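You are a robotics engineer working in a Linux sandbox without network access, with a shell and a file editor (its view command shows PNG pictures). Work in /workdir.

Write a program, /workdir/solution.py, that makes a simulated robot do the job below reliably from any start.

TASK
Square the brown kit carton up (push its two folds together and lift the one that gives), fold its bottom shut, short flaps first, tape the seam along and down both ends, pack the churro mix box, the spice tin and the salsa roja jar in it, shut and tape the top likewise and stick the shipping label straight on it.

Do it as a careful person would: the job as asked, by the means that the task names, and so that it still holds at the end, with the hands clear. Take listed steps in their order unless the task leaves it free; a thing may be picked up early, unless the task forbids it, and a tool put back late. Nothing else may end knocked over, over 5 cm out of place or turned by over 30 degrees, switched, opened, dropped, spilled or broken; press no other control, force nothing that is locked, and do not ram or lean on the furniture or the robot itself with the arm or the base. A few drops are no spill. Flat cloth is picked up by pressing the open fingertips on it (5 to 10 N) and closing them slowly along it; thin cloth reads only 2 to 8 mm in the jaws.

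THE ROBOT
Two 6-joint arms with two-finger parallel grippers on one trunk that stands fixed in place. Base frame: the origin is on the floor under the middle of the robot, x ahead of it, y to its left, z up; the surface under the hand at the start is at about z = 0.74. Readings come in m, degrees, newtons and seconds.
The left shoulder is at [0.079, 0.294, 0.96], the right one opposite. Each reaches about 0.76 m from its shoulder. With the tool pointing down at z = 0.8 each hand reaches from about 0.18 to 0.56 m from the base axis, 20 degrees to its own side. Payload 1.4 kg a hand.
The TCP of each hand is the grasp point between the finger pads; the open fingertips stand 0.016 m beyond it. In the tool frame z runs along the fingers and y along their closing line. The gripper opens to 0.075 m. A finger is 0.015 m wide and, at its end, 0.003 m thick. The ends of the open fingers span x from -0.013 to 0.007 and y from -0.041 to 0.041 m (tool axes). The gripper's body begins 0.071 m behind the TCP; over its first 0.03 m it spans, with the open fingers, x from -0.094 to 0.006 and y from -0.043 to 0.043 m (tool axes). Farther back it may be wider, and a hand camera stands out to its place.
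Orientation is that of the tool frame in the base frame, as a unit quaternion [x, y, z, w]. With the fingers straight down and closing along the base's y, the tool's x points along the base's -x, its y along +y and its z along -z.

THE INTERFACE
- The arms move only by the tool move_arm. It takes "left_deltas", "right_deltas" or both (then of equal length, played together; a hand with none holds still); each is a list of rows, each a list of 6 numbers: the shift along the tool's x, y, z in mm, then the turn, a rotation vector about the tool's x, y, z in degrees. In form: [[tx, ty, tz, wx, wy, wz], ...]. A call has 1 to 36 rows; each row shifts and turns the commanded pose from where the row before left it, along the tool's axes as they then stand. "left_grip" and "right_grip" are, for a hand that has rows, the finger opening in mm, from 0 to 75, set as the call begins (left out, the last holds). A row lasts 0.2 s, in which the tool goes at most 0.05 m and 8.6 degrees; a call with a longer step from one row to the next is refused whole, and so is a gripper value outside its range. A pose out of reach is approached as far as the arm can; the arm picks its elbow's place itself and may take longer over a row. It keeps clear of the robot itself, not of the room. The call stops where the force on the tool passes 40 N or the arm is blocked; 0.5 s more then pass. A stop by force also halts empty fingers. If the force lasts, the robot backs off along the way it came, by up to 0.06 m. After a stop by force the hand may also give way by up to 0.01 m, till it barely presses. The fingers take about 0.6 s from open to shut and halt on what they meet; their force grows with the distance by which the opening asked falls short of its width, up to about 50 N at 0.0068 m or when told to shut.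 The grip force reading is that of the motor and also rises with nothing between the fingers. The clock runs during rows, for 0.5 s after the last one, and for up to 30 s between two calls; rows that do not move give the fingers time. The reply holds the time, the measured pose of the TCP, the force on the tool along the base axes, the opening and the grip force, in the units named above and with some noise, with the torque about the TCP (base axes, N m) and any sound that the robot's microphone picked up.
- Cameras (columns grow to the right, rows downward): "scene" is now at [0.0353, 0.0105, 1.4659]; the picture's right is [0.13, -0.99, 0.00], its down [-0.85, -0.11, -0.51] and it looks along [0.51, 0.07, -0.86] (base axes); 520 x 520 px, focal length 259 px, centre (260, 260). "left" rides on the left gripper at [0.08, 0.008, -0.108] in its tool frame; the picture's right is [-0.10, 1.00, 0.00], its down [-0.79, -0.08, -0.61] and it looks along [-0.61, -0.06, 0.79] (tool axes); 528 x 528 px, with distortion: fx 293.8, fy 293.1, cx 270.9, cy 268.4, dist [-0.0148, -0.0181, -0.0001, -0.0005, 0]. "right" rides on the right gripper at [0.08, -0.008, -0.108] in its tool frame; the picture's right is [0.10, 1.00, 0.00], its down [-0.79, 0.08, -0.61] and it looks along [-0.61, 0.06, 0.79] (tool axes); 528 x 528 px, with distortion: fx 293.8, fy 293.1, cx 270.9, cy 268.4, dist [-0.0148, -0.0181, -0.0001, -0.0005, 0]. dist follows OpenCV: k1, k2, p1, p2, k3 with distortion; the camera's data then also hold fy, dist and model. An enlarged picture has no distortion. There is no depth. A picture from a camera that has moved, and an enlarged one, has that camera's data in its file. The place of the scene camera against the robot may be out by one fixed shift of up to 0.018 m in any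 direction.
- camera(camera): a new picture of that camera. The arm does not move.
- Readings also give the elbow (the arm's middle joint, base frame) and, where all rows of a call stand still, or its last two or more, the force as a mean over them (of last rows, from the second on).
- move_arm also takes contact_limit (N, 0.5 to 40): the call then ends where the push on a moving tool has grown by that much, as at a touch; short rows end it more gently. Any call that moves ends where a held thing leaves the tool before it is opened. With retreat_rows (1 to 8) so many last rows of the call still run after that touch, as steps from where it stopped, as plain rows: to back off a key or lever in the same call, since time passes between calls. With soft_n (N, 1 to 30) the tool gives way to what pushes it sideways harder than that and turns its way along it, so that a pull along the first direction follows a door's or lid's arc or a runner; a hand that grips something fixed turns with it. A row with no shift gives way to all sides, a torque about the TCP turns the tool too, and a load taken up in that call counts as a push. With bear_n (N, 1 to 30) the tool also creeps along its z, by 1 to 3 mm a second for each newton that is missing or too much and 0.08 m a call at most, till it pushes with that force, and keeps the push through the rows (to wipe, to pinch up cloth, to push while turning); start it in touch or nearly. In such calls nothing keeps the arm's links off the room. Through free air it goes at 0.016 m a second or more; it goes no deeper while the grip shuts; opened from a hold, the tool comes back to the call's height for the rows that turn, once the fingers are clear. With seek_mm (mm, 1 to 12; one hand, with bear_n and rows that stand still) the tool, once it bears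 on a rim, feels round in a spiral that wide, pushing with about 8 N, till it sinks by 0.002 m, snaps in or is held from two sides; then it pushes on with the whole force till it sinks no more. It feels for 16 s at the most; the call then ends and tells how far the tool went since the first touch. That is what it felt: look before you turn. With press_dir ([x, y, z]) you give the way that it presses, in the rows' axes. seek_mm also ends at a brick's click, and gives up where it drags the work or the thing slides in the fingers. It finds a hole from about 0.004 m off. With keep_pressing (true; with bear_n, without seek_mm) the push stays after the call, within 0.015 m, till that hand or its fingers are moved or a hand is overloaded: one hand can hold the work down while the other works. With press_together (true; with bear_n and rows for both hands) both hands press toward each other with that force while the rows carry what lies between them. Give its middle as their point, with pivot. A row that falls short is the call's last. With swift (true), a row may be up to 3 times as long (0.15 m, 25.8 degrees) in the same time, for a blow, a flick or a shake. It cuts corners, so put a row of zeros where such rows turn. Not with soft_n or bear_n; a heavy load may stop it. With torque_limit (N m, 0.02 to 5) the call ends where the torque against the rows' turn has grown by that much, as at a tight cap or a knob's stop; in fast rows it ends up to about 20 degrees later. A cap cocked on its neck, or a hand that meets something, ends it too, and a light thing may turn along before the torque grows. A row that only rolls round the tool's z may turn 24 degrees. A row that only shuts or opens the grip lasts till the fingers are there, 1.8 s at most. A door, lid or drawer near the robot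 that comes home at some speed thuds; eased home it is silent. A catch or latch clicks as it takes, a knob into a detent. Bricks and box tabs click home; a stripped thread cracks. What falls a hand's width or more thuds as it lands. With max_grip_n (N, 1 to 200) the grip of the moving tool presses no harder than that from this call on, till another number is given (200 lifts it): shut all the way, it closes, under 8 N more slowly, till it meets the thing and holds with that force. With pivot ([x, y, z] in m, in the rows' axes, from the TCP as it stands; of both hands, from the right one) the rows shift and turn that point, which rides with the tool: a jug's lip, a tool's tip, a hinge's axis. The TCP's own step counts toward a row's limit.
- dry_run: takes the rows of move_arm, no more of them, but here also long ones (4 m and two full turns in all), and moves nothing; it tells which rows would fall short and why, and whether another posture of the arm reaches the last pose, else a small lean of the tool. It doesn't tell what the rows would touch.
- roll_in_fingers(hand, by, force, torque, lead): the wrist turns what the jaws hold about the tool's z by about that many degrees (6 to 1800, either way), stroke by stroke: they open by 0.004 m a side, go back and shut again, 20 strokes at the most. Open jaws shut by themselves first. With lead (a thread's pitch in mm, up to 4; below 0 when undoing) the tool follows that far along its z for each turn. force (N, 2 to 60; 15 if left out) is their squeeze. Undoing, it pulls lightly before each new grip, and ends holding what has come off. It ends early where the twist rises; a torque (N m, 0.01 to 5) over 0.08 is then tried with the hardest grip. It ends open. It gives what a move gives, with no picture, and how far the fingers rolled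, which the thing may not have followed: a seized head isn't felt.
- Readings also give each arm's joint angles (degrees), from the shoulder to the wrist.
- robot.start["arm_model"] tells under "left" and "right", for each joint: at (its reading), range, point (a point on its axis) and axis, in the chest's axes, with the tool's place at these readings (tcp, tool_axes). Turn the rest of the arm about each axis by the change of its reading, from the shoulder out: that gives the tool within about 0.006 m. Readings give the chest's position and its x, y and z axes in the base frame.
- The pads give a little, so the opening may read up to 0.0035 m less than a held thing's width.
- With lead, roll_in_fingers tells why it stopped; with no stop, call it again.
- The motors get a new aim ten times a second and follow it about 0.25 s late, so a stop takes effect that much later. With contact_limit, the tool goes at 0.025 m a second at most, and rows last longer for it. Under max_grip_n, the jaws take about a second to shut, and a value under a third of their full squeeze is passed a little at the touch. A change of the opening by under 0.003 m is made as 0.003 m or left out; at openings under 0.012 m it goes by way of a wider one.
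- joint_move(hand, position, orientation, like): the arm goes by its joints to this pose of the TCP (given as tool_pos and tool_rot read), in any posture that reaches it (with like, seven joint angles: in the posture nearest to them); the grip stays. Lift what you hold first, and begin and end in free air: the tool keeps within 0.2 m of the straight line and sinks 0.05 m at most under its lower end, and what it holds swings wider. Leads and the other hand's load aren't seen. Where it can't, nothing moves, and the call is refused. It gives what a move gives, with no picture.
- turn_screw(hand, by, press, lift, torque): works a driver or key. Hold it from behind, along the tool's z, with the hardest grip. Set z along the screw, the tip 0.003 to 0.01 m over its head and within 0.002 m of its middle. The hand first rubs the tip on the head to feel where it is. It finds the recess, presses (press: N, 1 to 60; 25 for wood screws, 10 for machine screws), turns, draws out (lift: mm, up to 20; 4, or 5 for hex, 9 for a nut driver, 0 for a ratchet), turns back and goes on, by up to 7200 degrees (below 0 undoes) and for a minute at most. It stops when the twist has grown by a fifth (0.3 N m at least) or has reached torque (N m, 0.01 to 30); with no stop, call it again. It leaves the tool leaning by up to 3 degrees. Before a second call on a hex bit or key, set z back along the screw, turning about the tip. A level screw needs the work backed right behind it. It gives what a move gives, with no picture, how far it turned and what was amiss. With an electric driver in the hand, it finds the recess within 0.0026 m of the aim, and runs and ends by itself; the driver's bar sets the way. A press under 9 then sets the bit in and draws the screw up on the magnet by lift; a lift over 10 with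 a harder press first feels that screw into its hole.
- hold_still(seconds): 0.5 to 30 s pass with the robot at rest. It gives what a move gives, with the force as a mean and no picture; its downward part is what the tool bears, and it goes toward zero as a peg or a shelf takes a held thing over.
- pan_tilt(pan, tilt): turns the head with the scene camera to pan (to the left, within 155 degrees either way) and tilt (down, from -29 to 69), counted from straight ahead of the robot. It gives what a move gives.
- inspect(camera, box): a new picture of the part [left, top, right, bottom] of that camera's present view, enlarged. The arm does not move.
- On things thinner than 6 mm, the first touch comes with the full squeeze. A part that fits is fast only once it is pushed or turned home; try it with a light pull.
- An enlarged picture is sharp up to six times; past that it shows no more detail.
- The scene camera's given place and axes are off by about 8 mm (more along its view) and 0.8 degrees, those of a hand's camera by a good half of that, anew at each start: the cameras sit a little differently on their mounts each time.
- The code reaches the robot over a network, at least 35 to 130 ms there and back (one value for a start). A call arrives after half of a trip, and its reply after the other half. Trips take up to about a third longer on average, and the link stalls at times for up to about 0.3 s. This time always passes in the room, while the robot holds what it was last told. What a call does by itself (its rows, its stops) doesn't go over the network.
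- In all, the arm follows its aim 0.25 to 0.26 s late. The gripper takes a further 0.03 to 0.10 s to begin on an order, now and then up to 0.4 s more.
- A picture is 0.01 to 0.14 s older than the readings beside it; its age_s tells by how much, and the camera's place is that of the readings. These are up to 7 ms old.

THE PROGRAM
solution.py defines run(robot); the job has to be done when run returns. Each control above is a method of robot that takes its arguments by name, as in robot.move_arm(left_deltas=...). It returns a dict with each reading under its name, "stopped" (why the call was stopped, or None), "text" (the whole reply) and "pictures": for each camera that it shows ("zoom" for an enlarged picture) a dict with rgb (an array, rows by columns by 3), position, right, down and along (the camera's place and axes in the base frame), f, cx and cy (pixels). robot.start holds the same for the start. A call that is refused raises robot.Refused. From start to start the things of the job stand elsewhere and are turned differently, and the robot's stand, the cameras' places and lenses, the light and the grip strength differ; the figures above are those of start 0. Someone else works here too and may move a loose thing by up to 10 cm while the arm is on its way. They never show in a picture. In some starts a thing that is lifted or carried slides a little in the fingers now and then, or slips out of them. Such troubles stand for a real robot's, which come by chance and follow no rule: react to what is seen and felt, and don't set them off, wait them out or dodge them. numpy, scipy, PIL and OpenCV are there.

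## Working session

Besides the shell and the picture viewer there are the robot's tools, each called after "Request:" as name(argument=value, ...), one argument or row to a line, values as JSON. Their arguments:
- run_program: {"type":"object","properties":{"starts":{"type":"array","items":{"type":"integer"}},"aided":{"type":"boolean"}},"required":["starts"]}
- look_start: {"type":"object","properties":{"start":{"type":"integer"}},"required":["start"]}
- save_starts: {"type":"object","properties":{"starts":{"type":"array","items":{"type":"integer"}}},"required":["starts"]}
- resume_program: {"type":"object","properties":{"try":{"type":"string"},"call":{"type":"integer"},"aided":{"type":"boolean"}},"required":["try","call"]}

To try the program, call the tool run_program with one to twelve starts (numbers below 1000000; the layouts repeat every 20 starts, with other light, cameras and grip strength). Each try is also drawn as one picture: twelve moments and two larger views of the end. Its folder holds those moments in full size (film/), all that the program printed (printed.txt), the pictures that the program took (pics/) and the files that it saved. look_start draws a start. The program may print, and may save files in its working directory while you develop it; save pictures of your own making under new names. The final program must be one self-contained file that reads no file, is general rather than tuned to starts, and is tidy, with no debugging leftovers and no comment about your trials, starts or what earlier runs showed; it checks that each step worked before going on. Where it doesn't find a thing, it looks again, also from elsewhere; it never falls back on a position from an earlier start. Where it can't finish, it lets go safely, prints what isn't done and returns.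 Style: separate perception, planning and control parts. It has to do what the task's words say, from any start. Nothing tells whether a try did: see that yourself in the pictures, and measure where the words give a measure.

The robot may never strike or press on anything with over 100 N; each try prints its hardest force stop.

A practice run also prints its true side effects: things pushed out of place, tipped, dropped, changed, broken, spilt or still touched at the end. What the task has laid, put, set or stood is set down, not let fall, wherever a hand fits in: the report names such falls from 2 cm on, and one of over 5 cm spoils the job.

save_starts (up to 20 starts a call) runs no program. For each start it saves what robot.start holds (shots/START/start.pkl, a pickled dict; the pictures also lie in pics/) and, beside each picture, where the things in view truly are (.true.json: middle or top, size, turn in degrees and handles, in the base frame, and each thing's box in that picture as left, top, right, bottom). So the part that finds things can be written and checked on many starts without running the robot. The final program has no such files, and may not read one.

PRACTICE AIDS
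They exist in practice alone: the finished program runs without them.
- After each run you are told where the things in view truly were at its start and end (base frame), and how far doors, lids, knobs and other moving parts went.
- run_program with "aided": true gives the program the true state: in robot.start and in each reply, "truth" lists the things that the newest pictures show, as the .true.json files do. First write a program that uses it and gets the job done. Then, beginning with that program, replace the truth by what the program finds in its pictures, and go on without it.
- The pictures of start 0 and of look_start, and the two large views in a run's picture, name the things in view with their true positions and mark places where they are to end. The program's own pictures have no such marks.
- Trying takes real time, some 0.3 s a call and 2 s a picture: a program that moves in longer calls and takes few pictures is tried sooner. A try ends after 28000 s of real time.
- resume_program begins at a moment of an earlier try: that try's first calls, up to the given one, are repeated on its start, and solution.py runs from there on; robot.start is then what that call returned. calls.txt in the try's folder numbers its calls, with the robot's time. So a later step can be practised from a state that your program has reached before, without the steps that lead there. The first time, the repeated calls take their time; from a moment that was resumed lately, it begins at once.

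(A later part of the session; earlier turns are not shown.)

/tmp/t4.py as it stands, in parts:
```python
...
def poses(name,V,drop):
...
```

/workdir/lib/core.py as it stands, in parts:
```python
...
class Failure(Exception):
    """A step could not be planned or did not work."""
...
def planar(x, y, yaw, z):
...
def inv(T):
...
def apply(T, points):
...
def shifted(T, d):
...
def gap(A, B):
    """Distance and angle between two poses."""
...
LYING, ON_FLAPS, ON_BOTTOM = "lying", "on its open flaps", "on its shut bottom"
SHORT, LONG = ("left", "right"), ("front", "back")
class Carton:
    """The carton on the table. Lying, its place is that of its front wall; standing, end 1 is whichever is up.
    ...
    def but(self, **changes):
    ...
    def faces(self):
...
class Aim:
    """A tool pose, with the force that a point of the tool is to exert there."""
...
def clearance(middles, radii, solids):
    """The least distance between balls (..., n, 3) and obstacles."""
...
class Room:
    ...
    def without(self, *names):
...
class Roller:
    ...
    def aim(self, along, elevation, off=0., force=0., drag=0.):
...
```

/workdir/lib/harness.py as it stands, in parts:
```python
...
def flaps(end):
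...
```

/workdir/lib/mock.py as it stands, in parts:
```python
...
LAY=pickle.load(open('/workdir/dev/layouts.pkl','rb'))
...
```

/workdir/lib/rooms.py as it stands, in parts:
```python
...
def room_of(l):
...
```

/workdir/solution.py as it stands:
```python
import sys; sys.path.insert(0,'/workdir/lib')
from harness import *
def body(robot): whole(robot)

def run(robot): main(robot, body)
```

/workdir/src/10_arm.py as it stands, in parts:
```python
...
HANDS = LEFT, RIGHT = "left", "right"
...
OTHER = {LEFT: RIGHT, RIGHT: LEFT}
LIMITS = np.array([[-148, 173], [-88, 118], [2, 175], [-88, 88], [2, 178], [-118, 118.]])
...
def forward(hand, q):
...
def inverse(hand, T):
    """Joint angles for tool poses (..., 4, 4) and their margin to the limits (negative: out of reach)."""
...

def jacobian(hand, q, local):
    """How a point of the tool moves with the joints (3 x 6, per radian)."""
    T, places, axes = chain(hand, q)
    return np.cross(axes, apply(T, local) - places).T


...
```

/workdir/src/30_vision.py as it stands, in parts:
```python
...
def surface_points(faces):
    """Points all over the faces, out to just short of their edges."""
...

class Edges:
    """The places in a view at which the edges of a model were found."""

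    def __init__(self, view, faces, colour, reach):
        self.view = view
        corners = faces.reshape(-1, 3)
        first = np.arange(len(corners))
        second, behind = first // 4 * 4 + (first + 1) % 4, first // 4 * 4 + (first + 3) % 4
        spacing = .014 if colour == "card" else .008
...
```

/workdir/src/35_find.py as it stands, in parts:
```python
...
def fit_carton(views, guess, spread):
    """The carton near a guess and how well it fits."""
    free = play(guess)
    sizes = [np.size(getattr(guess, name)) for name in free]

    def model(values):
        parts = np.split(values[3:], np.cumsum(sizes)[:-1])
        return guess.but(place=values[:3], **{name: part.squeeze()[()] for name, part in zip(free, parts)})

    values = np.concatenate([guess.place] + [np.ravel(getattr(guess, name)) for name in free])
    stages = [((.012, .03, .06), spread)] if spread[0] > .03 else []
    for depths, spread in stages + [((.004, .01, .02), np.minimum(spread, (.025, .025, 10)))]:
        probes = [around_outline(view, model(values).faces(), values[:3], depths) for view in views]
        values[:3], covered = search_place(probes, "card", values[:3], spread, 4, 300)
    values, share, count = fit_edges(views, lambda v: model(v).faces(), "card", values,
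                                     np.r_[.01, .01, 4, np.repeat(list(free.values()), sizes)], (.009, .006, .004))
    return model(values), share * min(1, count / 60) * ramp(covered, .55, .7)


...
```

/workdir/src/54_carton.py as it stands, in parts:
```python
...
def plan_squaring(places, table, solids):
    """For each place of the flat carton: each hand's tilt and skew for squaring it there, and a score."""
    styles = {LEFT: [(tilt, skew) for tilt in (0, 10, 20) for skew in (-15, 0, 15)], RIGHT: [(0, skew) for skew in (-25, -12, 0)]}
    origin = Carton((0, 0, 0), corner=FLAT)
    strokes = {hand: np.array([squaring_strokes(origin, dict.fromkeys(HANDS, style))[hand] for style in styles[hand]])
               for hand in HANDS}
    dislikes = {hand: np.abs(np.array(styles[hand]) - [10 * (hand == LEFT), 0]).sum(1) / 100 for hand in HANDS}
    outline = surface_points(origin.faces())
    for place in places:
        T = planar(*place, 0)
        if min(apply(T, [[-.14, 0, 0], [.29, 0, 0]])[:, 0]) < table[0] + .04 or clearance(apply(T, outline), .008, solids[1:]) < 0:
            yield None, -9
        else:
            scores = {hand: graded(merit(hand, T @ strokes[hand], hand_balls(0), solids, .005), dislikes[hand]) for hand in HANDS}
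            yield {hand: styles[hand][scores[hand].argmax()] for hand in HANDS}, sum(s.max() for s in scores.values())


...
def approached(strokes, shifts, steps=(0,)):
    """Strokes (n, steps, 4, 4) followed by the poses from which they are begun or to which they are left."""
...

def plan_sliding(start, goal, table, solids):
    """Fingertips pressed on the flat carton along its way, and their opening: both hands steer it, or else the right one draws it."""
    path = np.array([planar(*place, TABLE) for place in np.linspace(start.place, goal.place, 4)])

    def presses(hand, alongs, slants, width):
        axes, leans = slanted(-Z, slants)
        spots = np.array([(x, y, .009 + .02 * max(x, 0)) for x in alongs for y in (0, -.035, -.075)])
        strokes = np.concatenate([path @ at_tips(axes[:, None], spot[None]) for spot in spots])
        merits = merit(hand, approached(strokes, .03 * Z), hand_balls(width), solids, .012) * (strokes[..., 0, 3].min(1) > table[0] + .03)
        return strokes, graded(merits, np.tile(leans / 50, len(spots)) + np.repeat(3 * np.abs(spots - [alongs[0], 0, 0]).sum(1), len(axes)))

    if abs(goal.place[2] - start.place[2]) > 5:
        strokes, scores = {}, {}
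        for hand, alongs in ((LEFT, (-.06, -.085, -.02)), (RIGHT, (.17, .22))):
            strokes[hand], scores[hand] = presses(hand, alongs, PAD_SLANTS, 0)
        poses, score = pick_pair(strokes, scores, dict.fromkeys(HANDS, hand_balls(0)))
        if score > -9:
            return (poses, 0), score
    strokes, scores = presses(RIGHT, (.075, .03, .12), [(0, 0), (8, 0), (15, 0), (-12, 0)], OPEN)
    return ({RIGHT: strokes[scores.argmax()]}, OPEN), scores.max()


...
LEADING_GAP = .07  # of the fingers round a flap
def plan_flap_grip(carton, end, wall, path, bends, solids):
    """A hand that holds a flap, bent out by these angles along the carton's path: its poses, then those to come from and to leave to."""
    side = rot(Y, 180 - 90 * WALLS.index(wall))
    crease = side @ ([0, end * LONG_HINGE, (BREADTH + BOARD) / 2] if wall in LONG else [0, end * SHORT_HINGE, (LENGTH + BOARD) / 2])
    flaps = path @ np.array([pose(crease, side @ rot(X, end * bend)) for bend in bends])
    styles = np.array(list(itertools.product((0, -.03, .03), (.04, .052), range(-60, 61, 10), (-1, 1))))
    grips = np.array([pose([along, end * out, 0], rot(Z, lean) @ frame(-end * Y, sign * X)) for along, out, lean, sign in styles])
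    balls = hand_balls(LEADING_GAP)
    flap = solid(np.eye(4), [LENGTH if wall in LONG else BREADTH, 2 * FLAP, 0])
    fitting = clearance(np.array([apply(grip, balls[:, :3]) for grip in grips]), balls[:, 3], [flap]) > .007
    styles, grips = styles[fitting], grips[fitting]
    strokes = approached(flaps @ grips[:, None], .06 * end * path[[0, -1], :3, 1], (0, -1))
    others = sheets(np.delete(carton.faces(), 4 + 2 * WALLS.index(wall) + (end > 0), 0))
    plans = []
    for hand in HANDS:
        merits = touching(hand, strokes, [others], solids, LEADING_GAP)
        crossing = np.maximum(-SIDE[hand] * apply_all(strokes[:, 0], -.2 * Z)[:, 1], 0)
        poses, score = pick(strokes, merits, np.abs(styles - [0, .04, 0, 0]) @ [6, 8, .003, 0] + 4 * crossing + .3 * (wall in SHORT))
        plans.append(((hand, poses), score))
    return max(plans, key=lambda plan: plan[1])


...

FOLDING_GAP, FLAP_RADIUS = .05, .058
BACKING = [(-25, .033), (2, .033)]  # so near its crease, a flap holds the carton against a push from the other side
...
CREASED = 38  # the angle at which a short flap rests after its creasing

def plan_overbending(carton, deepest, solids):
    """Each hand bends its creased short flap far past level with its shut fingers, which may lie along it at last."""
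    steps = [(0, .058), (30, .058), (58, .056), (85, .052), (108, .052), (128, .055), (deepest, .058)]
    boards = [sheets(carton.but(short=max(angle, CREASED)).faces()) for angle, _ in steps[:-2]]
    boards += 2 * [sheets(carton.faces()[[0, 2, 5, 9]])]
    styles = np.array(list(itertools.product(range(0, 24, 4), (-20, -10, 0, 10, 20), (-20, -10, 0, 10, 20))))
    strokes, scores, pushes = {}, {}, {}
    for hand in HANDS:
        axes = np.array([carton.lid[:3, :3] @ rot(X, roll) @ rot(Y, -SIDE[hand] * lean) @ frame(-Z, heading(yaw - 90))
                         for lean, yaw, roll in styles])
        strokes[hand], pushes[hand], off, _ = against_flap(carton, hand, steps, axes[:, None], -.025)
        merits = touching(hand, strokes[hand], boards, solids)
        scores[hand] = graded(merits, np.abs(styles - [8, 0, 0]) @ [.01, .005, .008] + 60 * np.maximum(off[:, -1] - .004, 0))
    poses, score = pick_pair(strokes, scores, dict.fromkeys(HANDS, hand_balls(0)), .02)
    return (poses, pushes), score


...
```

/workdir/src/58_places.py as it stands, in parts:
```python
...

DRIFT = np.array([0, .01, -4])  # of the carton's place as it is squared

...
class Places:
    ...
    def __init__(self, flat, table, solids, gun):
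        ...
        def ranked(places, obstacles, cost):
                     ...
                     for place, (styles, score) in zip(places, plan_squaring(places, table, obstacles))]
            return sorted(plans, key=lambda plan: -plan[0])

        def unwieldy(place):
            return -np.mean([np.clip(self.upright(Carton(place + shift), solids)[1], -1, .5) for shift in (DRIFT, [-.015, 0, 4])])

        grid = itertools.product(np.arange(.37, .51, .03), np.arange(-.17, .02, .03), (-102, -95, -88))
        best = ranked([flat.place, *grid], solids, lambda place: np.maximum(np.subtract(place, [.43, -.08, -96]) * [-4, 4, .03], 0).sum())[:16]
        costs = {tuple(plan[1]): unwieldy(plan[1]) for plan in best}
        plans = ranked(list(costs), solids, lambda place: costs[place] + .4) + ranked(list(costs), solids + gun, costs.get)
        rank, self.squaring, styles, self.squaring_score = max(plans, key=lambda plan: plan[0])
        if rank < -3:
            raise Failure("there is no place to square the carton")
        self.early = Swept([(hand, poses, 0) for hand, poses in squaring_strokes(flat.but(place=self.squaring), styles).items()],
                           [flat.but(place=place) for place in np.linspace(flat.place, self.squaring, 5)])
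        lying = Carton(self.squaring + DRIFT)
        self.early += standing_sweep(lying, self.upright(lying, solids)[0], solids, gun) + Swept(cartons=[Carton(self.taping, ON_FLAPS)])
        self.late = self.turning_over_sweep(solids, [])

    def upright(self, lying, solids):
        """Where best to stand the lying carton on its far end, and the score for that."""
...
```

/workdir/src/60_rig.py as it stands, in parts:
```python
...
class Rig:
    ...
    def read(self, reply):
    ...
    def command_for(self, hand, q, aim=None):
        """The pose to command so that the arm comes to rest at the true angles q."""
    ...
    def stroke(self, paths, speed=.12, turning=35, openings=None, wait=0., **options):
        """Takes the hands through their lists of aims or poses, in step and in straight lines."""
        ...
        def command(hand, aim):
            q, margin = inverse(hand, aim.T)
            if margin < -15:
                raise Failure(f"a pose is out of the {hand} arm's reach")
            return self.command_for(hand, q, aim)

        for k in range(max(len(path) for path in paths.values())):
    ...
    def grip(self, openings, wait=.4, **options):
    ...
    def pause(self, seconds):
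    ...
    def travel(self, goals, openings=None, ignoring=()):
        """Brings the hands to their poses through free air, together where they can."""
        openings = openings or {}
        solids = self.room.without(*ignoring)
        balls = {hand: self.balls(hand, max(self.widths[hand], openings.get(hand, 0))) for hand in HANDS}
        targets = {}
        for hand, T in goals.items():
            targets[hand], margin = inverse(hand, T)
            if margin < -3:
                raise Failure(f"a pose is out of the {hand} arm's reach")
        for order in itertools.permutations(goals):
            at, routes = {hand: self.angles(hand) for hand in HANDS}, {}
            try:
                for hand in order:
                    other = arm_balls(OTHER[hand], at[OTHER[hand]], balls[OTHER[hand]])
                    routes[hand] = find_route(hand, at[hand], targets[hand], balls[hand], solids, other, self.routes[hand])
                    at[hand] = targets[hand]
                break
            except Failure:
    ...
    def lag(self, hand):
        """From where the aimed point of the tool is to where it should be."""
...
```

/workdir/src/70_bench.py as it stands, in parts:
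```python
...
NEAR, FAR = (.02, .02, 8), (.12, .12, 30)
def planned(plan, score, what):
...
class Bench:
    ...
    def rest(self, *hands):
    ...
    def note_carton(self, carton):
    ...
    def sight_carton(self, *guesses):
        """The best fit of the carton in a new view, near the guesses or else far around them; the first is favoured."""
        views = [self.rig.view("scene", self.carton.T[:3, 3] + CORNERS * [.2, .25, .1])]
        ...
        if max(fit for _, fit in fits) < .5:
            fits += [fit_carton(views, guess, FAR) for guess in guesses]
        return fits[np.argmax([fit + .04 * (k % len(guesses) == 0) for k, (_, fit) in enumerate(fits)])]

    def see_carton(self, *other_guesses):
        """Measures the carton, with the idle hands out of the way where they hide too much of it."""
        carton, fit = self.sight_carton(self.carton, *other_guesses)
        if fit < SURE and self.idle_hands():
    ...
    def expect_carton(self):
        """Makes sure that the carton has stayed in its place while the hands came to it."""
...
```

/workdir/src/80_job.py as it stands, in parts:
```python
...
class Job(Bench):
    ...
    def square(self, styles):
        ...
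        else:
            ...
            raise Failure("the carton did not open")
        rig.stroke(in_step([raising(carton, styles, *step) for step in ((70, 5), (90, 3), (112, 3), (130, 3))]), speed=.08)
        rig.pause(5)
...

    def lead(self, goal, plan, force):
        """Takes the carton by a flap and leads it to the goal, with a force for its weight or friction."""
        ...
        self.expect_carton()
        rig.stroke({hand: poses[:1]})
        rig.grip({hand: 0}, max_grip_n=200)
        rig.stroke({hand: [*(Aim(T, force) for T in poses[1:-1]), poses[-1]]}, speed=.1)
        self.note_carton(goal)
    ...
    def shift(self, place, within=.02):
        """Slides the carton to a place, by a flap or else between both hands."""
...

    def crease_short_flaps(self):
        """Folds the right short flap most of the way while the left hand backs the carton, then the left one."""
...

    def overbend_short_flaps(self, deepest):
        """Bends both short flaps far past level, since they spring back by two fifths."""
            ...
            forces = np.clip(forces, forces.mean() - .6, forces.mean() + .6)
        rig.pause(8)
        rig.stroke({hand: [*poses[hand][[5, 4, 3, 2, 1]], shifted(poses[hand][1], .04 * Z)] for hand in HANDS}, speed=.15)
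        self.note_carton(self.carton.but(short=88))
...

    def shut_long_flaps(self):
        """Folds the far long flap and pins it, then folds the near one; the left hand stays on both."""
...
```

```bash
cd /workdir; cp -r src /tmp/src_ctx12; python - <<'E'
import re
def sub(path,a,b,n=1):
    s=open(path).read();assert s.count(a)>=1,(path,a);open(path,'w').write(s.replace(a,b) if n==0 else s.replace(a,b,n))
def cut(path,a,b,new):
    s=open(path).read();i=s.index(a);j=s.index(b,i);open(path,'w').write(s[:i]+new+s[j:])
C='src/54_carton.py'
cut(C,'FOLDING_GAP, FLAP_RADIUS','def plan_overbending','''CREASED = 32  # the angle at which a short flap rests after its creasing


def plan_creasing(carton, wall, solids):
    """Bending a flap in between the jaws, which unlike a push cannot set a loose carton askew."""
    plans = []
    for deepest in (66, 58, 50):
        bends = -np.array([0, .33 * deepest, .66 * deepest, deepest, CREASED])
        plan, score = plan_flap_grip(carton, 1, wall, np.array([carton.T] * len(bends)), bends, solids)
        plans.append((plan, score + deepest / 100 * (score > -9)))
    return max(plans, key=lambda plan: plan[1])


''')
sub(C,'''    strokes = approached(flaps @ grips[:, None], .06 * end * path[[0, -1], :3, 1], (0, -1))
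''','''    strokes = approached(flaps @ grips[:, None], .06 * end * np.array([path[0, :3, 1], flaps[-1, :3, 1]]), (0, -1))
''')
sub(C,'''def plan_sliding(start, goal, table, solids):''','''def sliding_way(flat, goal, solids):
    """The places through which the flat carton comes to the goal, on a bow where that takes it round something."""
    outline = edge_points(flat.but(place=(0, 0, 0)).faces())
    shares = np.linspace(0, 1, 9)[:, None]

    def way(bow):
        return flat.place + shares * (goal - flat.place) + 4 * shares * (1 - shares) * bow

    def score(bow):
        room = clearance(np.array([apply(planar(*place, 0), outline) for place in way(bow)[1:-1]]), 0, solids[1:])
        return np.minimum(room, .02).sum() - np.abs(bow) @ [.1, .1, .0003]

    return way(max(np.array(list(itertools.product((0, -.02, -.04), (0, -.03), (0, 6)))), key=score))[::2]


def plan_sliding(start, goal, table, solids):''')
sub(C,"for place in np.linspace(start.place, goal.place, 4)])","for place in sliding_way(start, goal.place, solids)])")
sub(C,"outline = surface_points(origin.faces())","outline = edge_points(origin.faces())")
sub('src/30_vision.py','''class Edges:''','''def edge_points(faces):
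    return np.linspace(faces, np.roll(faces, 1, 1), 12, endpoint=False).reshape(-1, 3)


class Edges:''')
sub('src/35_find.py',"    return model(values), share * min(1, count / 60)","    return guess.but(place=values[:3], corner=model(values).corner), share * min(1, count / 60)")
sub('src/70_bench.py','''            fits += [fit_carton(views, guess, FAR) for guess in guesses]
        return fits[np.argmax([fit + .04 * (k % len(guesses) == 0) for k, (_, fit) in enumerate(fits)])]
''','''            fits += [fit_carton(views, guess, FAR) for guess in guesses]
        carton, fit = fits[np.argmax([fit + .04 * (k % len(guesses) == 0) for k, (_, fit) in enumerate(fits)])]
        skews = (-7, 7) if fit < .5 and carton.loose and carton.corner > 70 else ()
        return max([(carton, fit)] + [fit_carton(views, carton.but(corner=carton.corner + skew), NEAR) for skew in skews],
                   key=lambda found: found[1])
''')
sub('src/10_arm.py','''def jacobian(hand''','''def reaching(hand, T):
    """The joint angles for a pose that is in reach or nearly so."""
    q = np.clip(inverse(hand, T)[0], *LIMITS.T)
    if (np.array(gap(forward(hand, q), T)) > [.025, 12]).any():
        raise Failure(f"a pose is out of the {hand} arm's reach")
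    return q


def jacobian(hand''')
R='src/60_rig.py'
sub(R,'''            q, margin = inverse(hand, aim.T)
            if margin < -15:
                raise Failure(f"a pose is out of the {hand} arm's reach")
            return self.command_for(hand, q, aim)
''','''            return self.command_for(hand, reaching(hand, aim.T), aim)
''')
sub(R,'''        targets = {}
        for hand, T in goals.items():
            targets[hand], margin = inverse(hand, T)
            if margin < -3:
                raise Failure(f"a pose is out of the {hand} arm's reach")
''','''        targets = {hand: reaching(hand, T) for hand, T in goals.items()}
''')
P='src/58_places.py'
sub(P,"DRIFT = np.array([0, .01, -4])","DRIFT = np.array([-.003, .018, -1])")
cut(P,"        def unwieldy(place):","        costs = {tuple",'''        def unwieldy(place):
            return -np.mean([np.clip(self.upright(Carton(place + DRIFT + shift), solids)[1], -1.5, .5) for shift in (0, [-.012, 0, 4])])

        def cramped(place):
            return 12 * max(.425 - place[0] + .0045 * (place[2] + 95), 0) + 4 * max(place[1] + .08, 0)

        grid = itertools.product(np.arange(.37, .51, .03), np.arange(-.23, .02, .03), (-108, -102, -95, -88))
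        best = ranked([flat.place, *grid], solids, cramped)[:16]
''')
sub(P,"for place in np.linspace(flat.place, self.squaring, 5)])","for place in sliding_way(flat, self.squaring, solids)])")
J='src/80_job.py'
sub(J,"(112, 3), (130, 3))]), speed=.08)","(112, 3), (133, 3.5))]), speed=.08)")
cut(J,"    def crease_short_flaps(self):","    def overbend_short_flaps",'''    def crease(self, wall):
        """Bends a short flap in between the jaws; the hand bears down through the carton's middle."""
        rig, carton = self.rig, self.carton
        hand, (*poses, entry, exit) = planned(*plan_creasing(carton, wall, self.room.without("carton")), "crease a short flap")
        self.rest(OTHER[hand])
        rig.travel({hand: entry}, {hand: LEADING_GAP})
        self.expect_carton()
        self.grip_flap(hand, poses[0])
        rig.stroke({hand: [Aim(T, -3.5 * Z, apply(inv(T), carton.lid[:3, 3])) for T in poses[1:-1]]}, speed=.1, wait=1.5)
        self.note_carton(carton.but(short=np.where(np.equal(SHORT, wall), CREASED, carton.short)))
        rig.stroke({hand: poses[-1:]})
        rig.grip({hand: LEADING_GAP})
        rig.stroke({hand: [exit]}, speed=.2)
        if not self.see_carton() or abs(self.carton.corner - 90) > 14:
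            raise Failure("the carton went askew under a short flap")

''')
sub(J,'''        rig.stroke({hand: poses[:1]})
        rig.grip({hand: 0}, max_grip_n=200)
''','''        self.grip_flap(hand, poses[0])
''')
sub(J,'''    def lead(self, goal, plan, force):''','''    def grip_flap(self, hand, T):
        self.rig.stroke({hand: [T]})
        self.rig.grip({hand: 0}, max_grip_n=200)
        if not .0012 < self.rig.widths[hand] < .008:
            raise Failure("the jaws missed a flap")

    def lead(self, goal, plan, force):''')
cut(J,"        rig.pause(8)\n","    def shut_long_flaps",'''        bent = all(rig.lag(hand) @ pushes[hand][6] < .014 for hand in HANDS)
        rig.pause(8)
        rig.stroke({hand: [*poses[hand][[5, 4, 3, 2, 1]], shifted(poses[hand][1], .04 * Z)] for hand in HANDS}, speed=.15)
        if not bent:
            raise Failure("the short flaps do not give")
        self.note_carton(self.carton.but(short=90))
        self.see_carton()

    def fold_short_flaps(self):
        def score(place):
            carton, solids = self.carton.but(place=place), self.room.without("carton")
            return min(plan_overbending(carton, deepest, solids)[1], *(plan_creasing(carton, wall, solids)[1] for wall in uncreased))

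        deepest = 148 if self.packed else 152
        uncreased = [wall for wall, angle in zip(SHORT, self.carton.short) if angle < 15]
        if score(self.carton.place) < -.3:
            self.shift(max(self.places.folding, key=score))
        for wall in uncreased:
            self.crease(wall)
        self.overbend_short_flaps(deepest)
        self.creased = True

''')
sub(J,"return min(plan_overbending(carton, deepest, solids)[1], *(plan_creasing(carton, wall, solids)[1] for wall in uncreased))","return min([plan_overbending(carton, deepest, solids)[1]] + [plan_creasing(carton, wall, solids)[1] for wall in uncreased])")
E
./mk.sh; cat > /tmp/a.py <<'E'
import sys;sys.path.insert(0,'/workdir/lib')
from rooms import *
import time
S=room_of(LAY[0]).without()
for st in (ON_FLAPS,ON_BOTTOM):
  for p in [(.425,-.165,-82),(.475,-.165,-82),(.45,-.04,-78),(.37,-.1,-80),(.37,-.06,-90),(.4,-.035,-90),(.47,-.035,-90),(.45,-.05,-68)]:
    c=Carton(p,st);out=[];t=time.time()
    for w in SHORT:
        (h,P),s=plan_creasing(c,w,S)
        if s>-9:
            g=inv(c.lid)@P[0];out+=[w,h,'%.2f'%s,'deep %.0f'%gap(P[0],P[3])[1],'z',g[:3,2].round(1),'x',g[:3,0].round(1)]
        else: out+=[w,'none']
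    print(st[:9],p,*out,'ob %.2f'%plan_overbending(c,152,S)[1],'%.1fs'%(time.time()-t))
E
python /tmp/a.py; python dev/m2.py
```

```text
on its op (0.425, -0.165, -82) left right 1.30 deep 66 z [-0.   0.3 -0.9] x [ 0.  -0.9 -0.3] right right 1.30 deep 66 z [ 0.   0.3 -0.9] x [-0.  -0.9 -0.3] ob -0.17 0.4s
on its op (0.475, -0.165, -82) left right 1.27 deep 66 z [-0.   0.5 -0.9] x [ 0.  -0.9 -0.5] right right 1.30 deep 66 z [ 0.   0.3 -0.9] x [-0.  -0.9 -0.3] ob -1.08 0.3s
on its op (0.45, -0.04, -78) left right 0.97 deep 66 z [-0.   0.6 -0.8] x [ 0.  -0.8 -0.6] right right 1.27 deep 66 z [ 0.   0.5 -0.9] x [-0.  -0.9 -0.5] ob -0.03 0.4s
on its op (0.37, -0.1, -80) left right 1.27 deep 66 z [-0.   0.5 -0.9] x [ 0.  -0.9 -0.5] right right 1.27 deep 66 z [ 0.   0.5 -0.9] x [-0.  -0.9 -0.5] ob 0.31 0.5s
on its op (0.37, -0.06, -90) left right 0.94 deep 66 z [-0.   0.5 -0.9] x [ 0.  -0.9 -0.5] right right 1.06 deep 58 z [ 0.   0.6 -0.8] x [-0.  -0.8 -0.6] ob 0.25 0.5s
on its op (0.4, -0.035, -90) left left 0.95 deep 50 z [-0.   0.8 -0.6] x [ 0.  -0.6 -0.8] right right 1.03 deep 58 z [ 0.   0.8 -0.6] x [-0.  -0.6 -0.8] ob 0.25 0.4s
on its op (0.47, -0.035, -90) left left 1.03 deep 58 z [-0.   0.8 -0.6] x [ 0.  -0.6 -0.8] right right 1.06 deep 58 z [ 0.   0.6 -0.8] x [-0.  -0.8 -0.6] ob -0.17 0.4s
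on its op (0.45, -0.05, -68) left right 1.21 deep 66 z [-0.   0.5 -0.9] x [ 0.  -0.9 -0.5] right right 1.27 deep 66 z [ 0.   0.5 -0.9] x [-0.  -0.9 -0.5] ob -0.08 0.4s
on its sh (0.425, -0.165, -82) left right 1.33 deep 66 z [-0.   0.2 -1. ] x [ 0.  -1.  -0.2] right right 1.31 deep 66 z [ 0.   0.2 -1. ] x [-0.  -1.  -0.2] ob 0.25 0.5s
on its sh (0.475, -0.165, -82) left right 1.30 deep 66 z [-0.   0.3 -0.9] x [ 0.  -0.9 -0.3] right right 1.30 deep 66 z [ 0.   0.3 -0.9] x [-0.  -0.9 -0.3] ob 0.08 0.4s
on its sh (0.45, -0.04, -78) left right 1.08 deep 66 z [-0.   0.5 -0.9] x [ 0.  -0.9 -0.5] right right 1.27 deep 66 z [ 0.   0.5 -0.9] x [-0.  -0.9 -0.5] ob 0.40 0.5s
on its sh (0.37, -0.1, -80) left right 1.31 deep 66 z [-0.   0.2 -1. ] x [ 0.  -1.  -0.2] right right 1.30 deep 66 z [ 0.   0.3 -0.9] x [-0.  -0.9 -0.3] ob 0.40 0.5s
on its sh (0.37, -0.06, -90) left right 1.09 deep 66 z [-0.   0.3 -0.9] x [ 0.  -0.9 -0.3] right right 1.17 deep 58 z [ 0.   0.5 -0.9] x [-0.  -0.9 -0.5] ob 0.25 0.6s
on its sh (0.4, -0.035, -90) left left 1.03 deep 58 z [-0.   0.8 -0.6] x [ 0.  -0.6 -0.8] right right 1.11 deep 50 z [ 0.   0.5 -0.9] x [-0.  -0.9 -0.5] ob 0.25 0.5s
on its sh (0.47, -0.035, -90) left left 1.03 deep 58 z [-0.   0.8 -0.6] x [ 0.  -0.6 -0.8] right right 1.14 deep 66 z [ 0.   0.6 -0.8] x [-0.  -0.8 -0.6] ob 0.40 0.5s
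on its sh (0.45, -0.05, -68) left right 1.21 deep 66 z [-0.   0.5 -0.9] x [ 0.  -0.9 -0.5] right right 1.30 deep 66 z [ 0.   0.3 -0.9] x [-0.  -0.9 -0.3] ob 0.12 0.5s
0 [   0.4    -0.17 -108.  ] 1.9 [  0.4  -0.1 -80. ] 0.6 [  0.42  -0.17 -90.  ] 0.7 [  0.4   -0.16 -75.  ] 0.4 6.8s
1 [  0.43  -0.08 -95.  ] 1.9 [  0.4   -0.04 -78.  ] 0.6 [  0.42  -0.17 -90.  ] 0.7 [  0.4   -0.16 -75.  ] 0.4 6.2s
2 [   0.43   -0.08 -102.  ] 1.9 [  0.43  -0.05 -68.  ] 0.5 [  0.43  -0.17 -90.  ] 0.7 [  0.43  -0.16 -75.  ] 0.3 5.5s
3 [   0.4    -0.23 -108.  ] 1.4 [  0.37  -0.1  -80.  ] 0.6 [  0.4   -0.23 -96.  ] 0.5 [  0.37  -0.16 -75.  ] 0.5 7.2s
4 [   0.4    -0.11 -108.  ] 1.8 [  0.4   -0.04 -78.  ] 0.5 [  0.42  -0.17 -90.  ] 0.7 [  0.4   -0.16 -75.  ] 0.4 7.1s
5 [   0.49   -0.11 -102.  ] 1.9 [  0.47  -0.05 -68.  ] 0.6 [  0.48  -0.17 -82.  ] 0.6 [  0.47  -0.01 -90.  ] 0.6 5.2s
6 [  0.51  -0.17 -98.  ] 1.7 [  0.46  -0.05 -68.  ] 0.6 [  0.47  -0.17 -90.  ] 0.7 [  0.46  -0.01 -90.  ] 0.7 6.1s
7 [  0.43  -0.08 -95.  ] 1.9 [  0.4   -0.04 -78.  ] 0.6 [  0.42  -0.17 -90.  ] 0.7 [  0.4   -0.16 -75.  ] 0.4 5.6s
8 [   0.4    -0.11 -102.  ] 1.9 [  0.4   -0.04 -78.  ] 0.6 [  0.42  -0.17 -90.  ] 0.7 [  0.4   -0.16 -75.  ] 0.4 6.3s
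9 [   0.4    -0.11 -102.  ] 1.9 [  0.4   -0.04 -78.  ] 0.6 [  0.42  -0.17 -90.  ] 0.7 [  0.4   -0.16 -75.  ] 0.4 6.1s
10 [   0.4   -0.2 -108. ] 1.8 [  0.37  -0.1  -80.  ] 0.6 [  0.42  -0.17 -90.  ] 0.4 [  0.37  -0.16 -75.  ] 0.7 6.4s
11 [   0.46   -0.08 -102.  ] 1.9 [  0.41  -0.04 -78.  ] 0.6 [  0.42  -0.17 -90.  ] 0.7 [  0.41  -0.16 -75.  ] 0.4 4.6s
```

```bash
cd /workdir; grep -n "def move_arm" -A32 lib/mock.py | cut -c1-220; cat dry.py
```

```text
29:    def move_arm(s,**k):
30-        s.tick();n=0;f=3 if k.get('swift') else 1
31-        for h in HANDS:
32-            rows=k.get(h+'_deltas')
33-            if h+'_grip' in k:
34-                assert rows and 0<=k[h+'_grip']<=75;w=k[h+'_grip']/1000
35-                if s.held[h] and w>s.w[h]:
36-                    nme=s.held[h][0];s.th[nme]=resting(nme,*place_of(s.real(h)@s.held[h][1]));s.held[h]=None
37-                if not s.held[h]:
38-                    s.w[h]=w
39-                    for nme,T in s.th.items():
40-                        if w<.001 and np.linalg.norm(T[:3,3]-s.T[h][:3,3])<(.07 if nme==LABEL else .06 if nme==GUN else .045): s.held[h]=(nme,inv(s.T[h])@T);s.w[h]=0 if nme==LABEL else gripped_width(nme)
41-            if rows is None: continue
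42-            assert 1<=len(rows)<=36 and n in (0,len(rows));n=len(rows)
43-            for r in np.array(rows):
44-                if np.linalg.norm(r[:3])>50*f or np.linalg.norm(r[3:])>8.6*f: raise s.Refused(f'row too long {r}')
45-                s.T[h]=s.T[h]@pose(r[:3]/1000,turn(r[3:]))
46-                m=inverse(h,s.T[h])[1]
47-                if m<-.5: s.worst.append((round(s.t),h,round(float(m))))
48-            if s.held[h]: s.th[s.held[h][0]]=s.real(h)@s.held[h][1]
49-        s.t+=.5+.2*n;return s.reply()
50-    def hold_still(s,seconds): s.tick();assert .5<=seconds<=30;s.t+=seconds;return s.reply()
51-    def pan_tilt(s,**k): s.tick();s.t+=1;return s.reply()
52-    def camera(s,camera):
53-        s.tick();T=s.cam if camera=='scene' else s.T[camera]@pose(EYE,frame([-.61,0,.79],Y))
54-        r=dict(pictures={camera:s.shot(T,259 if camera=='scene' else 293)});s.cpu=time.process_time();return r
55-    def inspect(s,camera,box):
56-        s.tick();assert camera=='scene';l,t,r,b=box;assert 0<=l<r<=520 and 0<=t<b<=520,box
57-        d=s.cam[:3,:3]@[((l+r)/2-260)/259,((t+b)/2-260)/259,1];f=259*520/max(r-l,b-t)*np.linalg.norm(d)**1.5
58-        r=dict(pictures={'zoom':s.shot(pose(s.cam[:3,3],frame(d,s.cam[:3,0])),f)});s.cpu=time.process_time();return r
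59-    def shot(s,T,f):
60-        s.pics+=1;im=np.full((520,520,3),90,np.uint8);items=[]
61-        def pr(P): p=(np.asarray(P,float)-T[:3,3])@T[:3,:3];return p[...,:2]/np.maximum(p[...,2:],.02)*f+259.5,p[...,2]
import os;os.environ['OMP_NUM_THREADS']=os.environ['OPENBLAS_NUM_THREADS']='1'
import sys;sys.path.insert(0,'/workdir/lib');sys.path.insert(0,'/workdir')
import harness as H,traceback,cv2
cv2.setNumThreads(1)
from mock import *
import solution
H.DRY=True
for s in map(int,sys.argv[1:]):
    d=f'/tmp/dry/start{s}';os.system(f'rm -rf {d}');os.makedirs(d);os.chdir(d)
    m=Mock(LAY[s]);H.SPY=H.Spy(m);print('==',s)
    try: solution.body(H.SPY)
    except Exception: traceback.print_exc(limit=-3,file=sys.stdout)
    print('== time',round(m.t),'cpu',round(m.compute),'pics',m.pics,'beyond',m.worst[:6],flush=True)
```

```bash
cd /workdir; python - <<'E'
s=open('lib/mock.py').read()
s=s.replace("                    s.w[h]=w\n","                    s.w[h]=.003 if w<.002 and k.get('max_grip_n')==200 else w\n")
open('lib/mock.py','w').write(s)
E
time N=7 ./dd 0 5 8 10
```

```text
== 0
== time 605 cpu 58 pics 72 beyond []
== 5
== time 631 cpu 56 pics 77 beyond []
== 8
== time 648 cpu 72 pics 78 beyond [(368, 'left', -1), (368, 'left', -1)]
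== 10
== time 605 cpu 57 pics 71 beyond []
real	2m12.913s
user	4m7.083s
sys	0m3.126s
```

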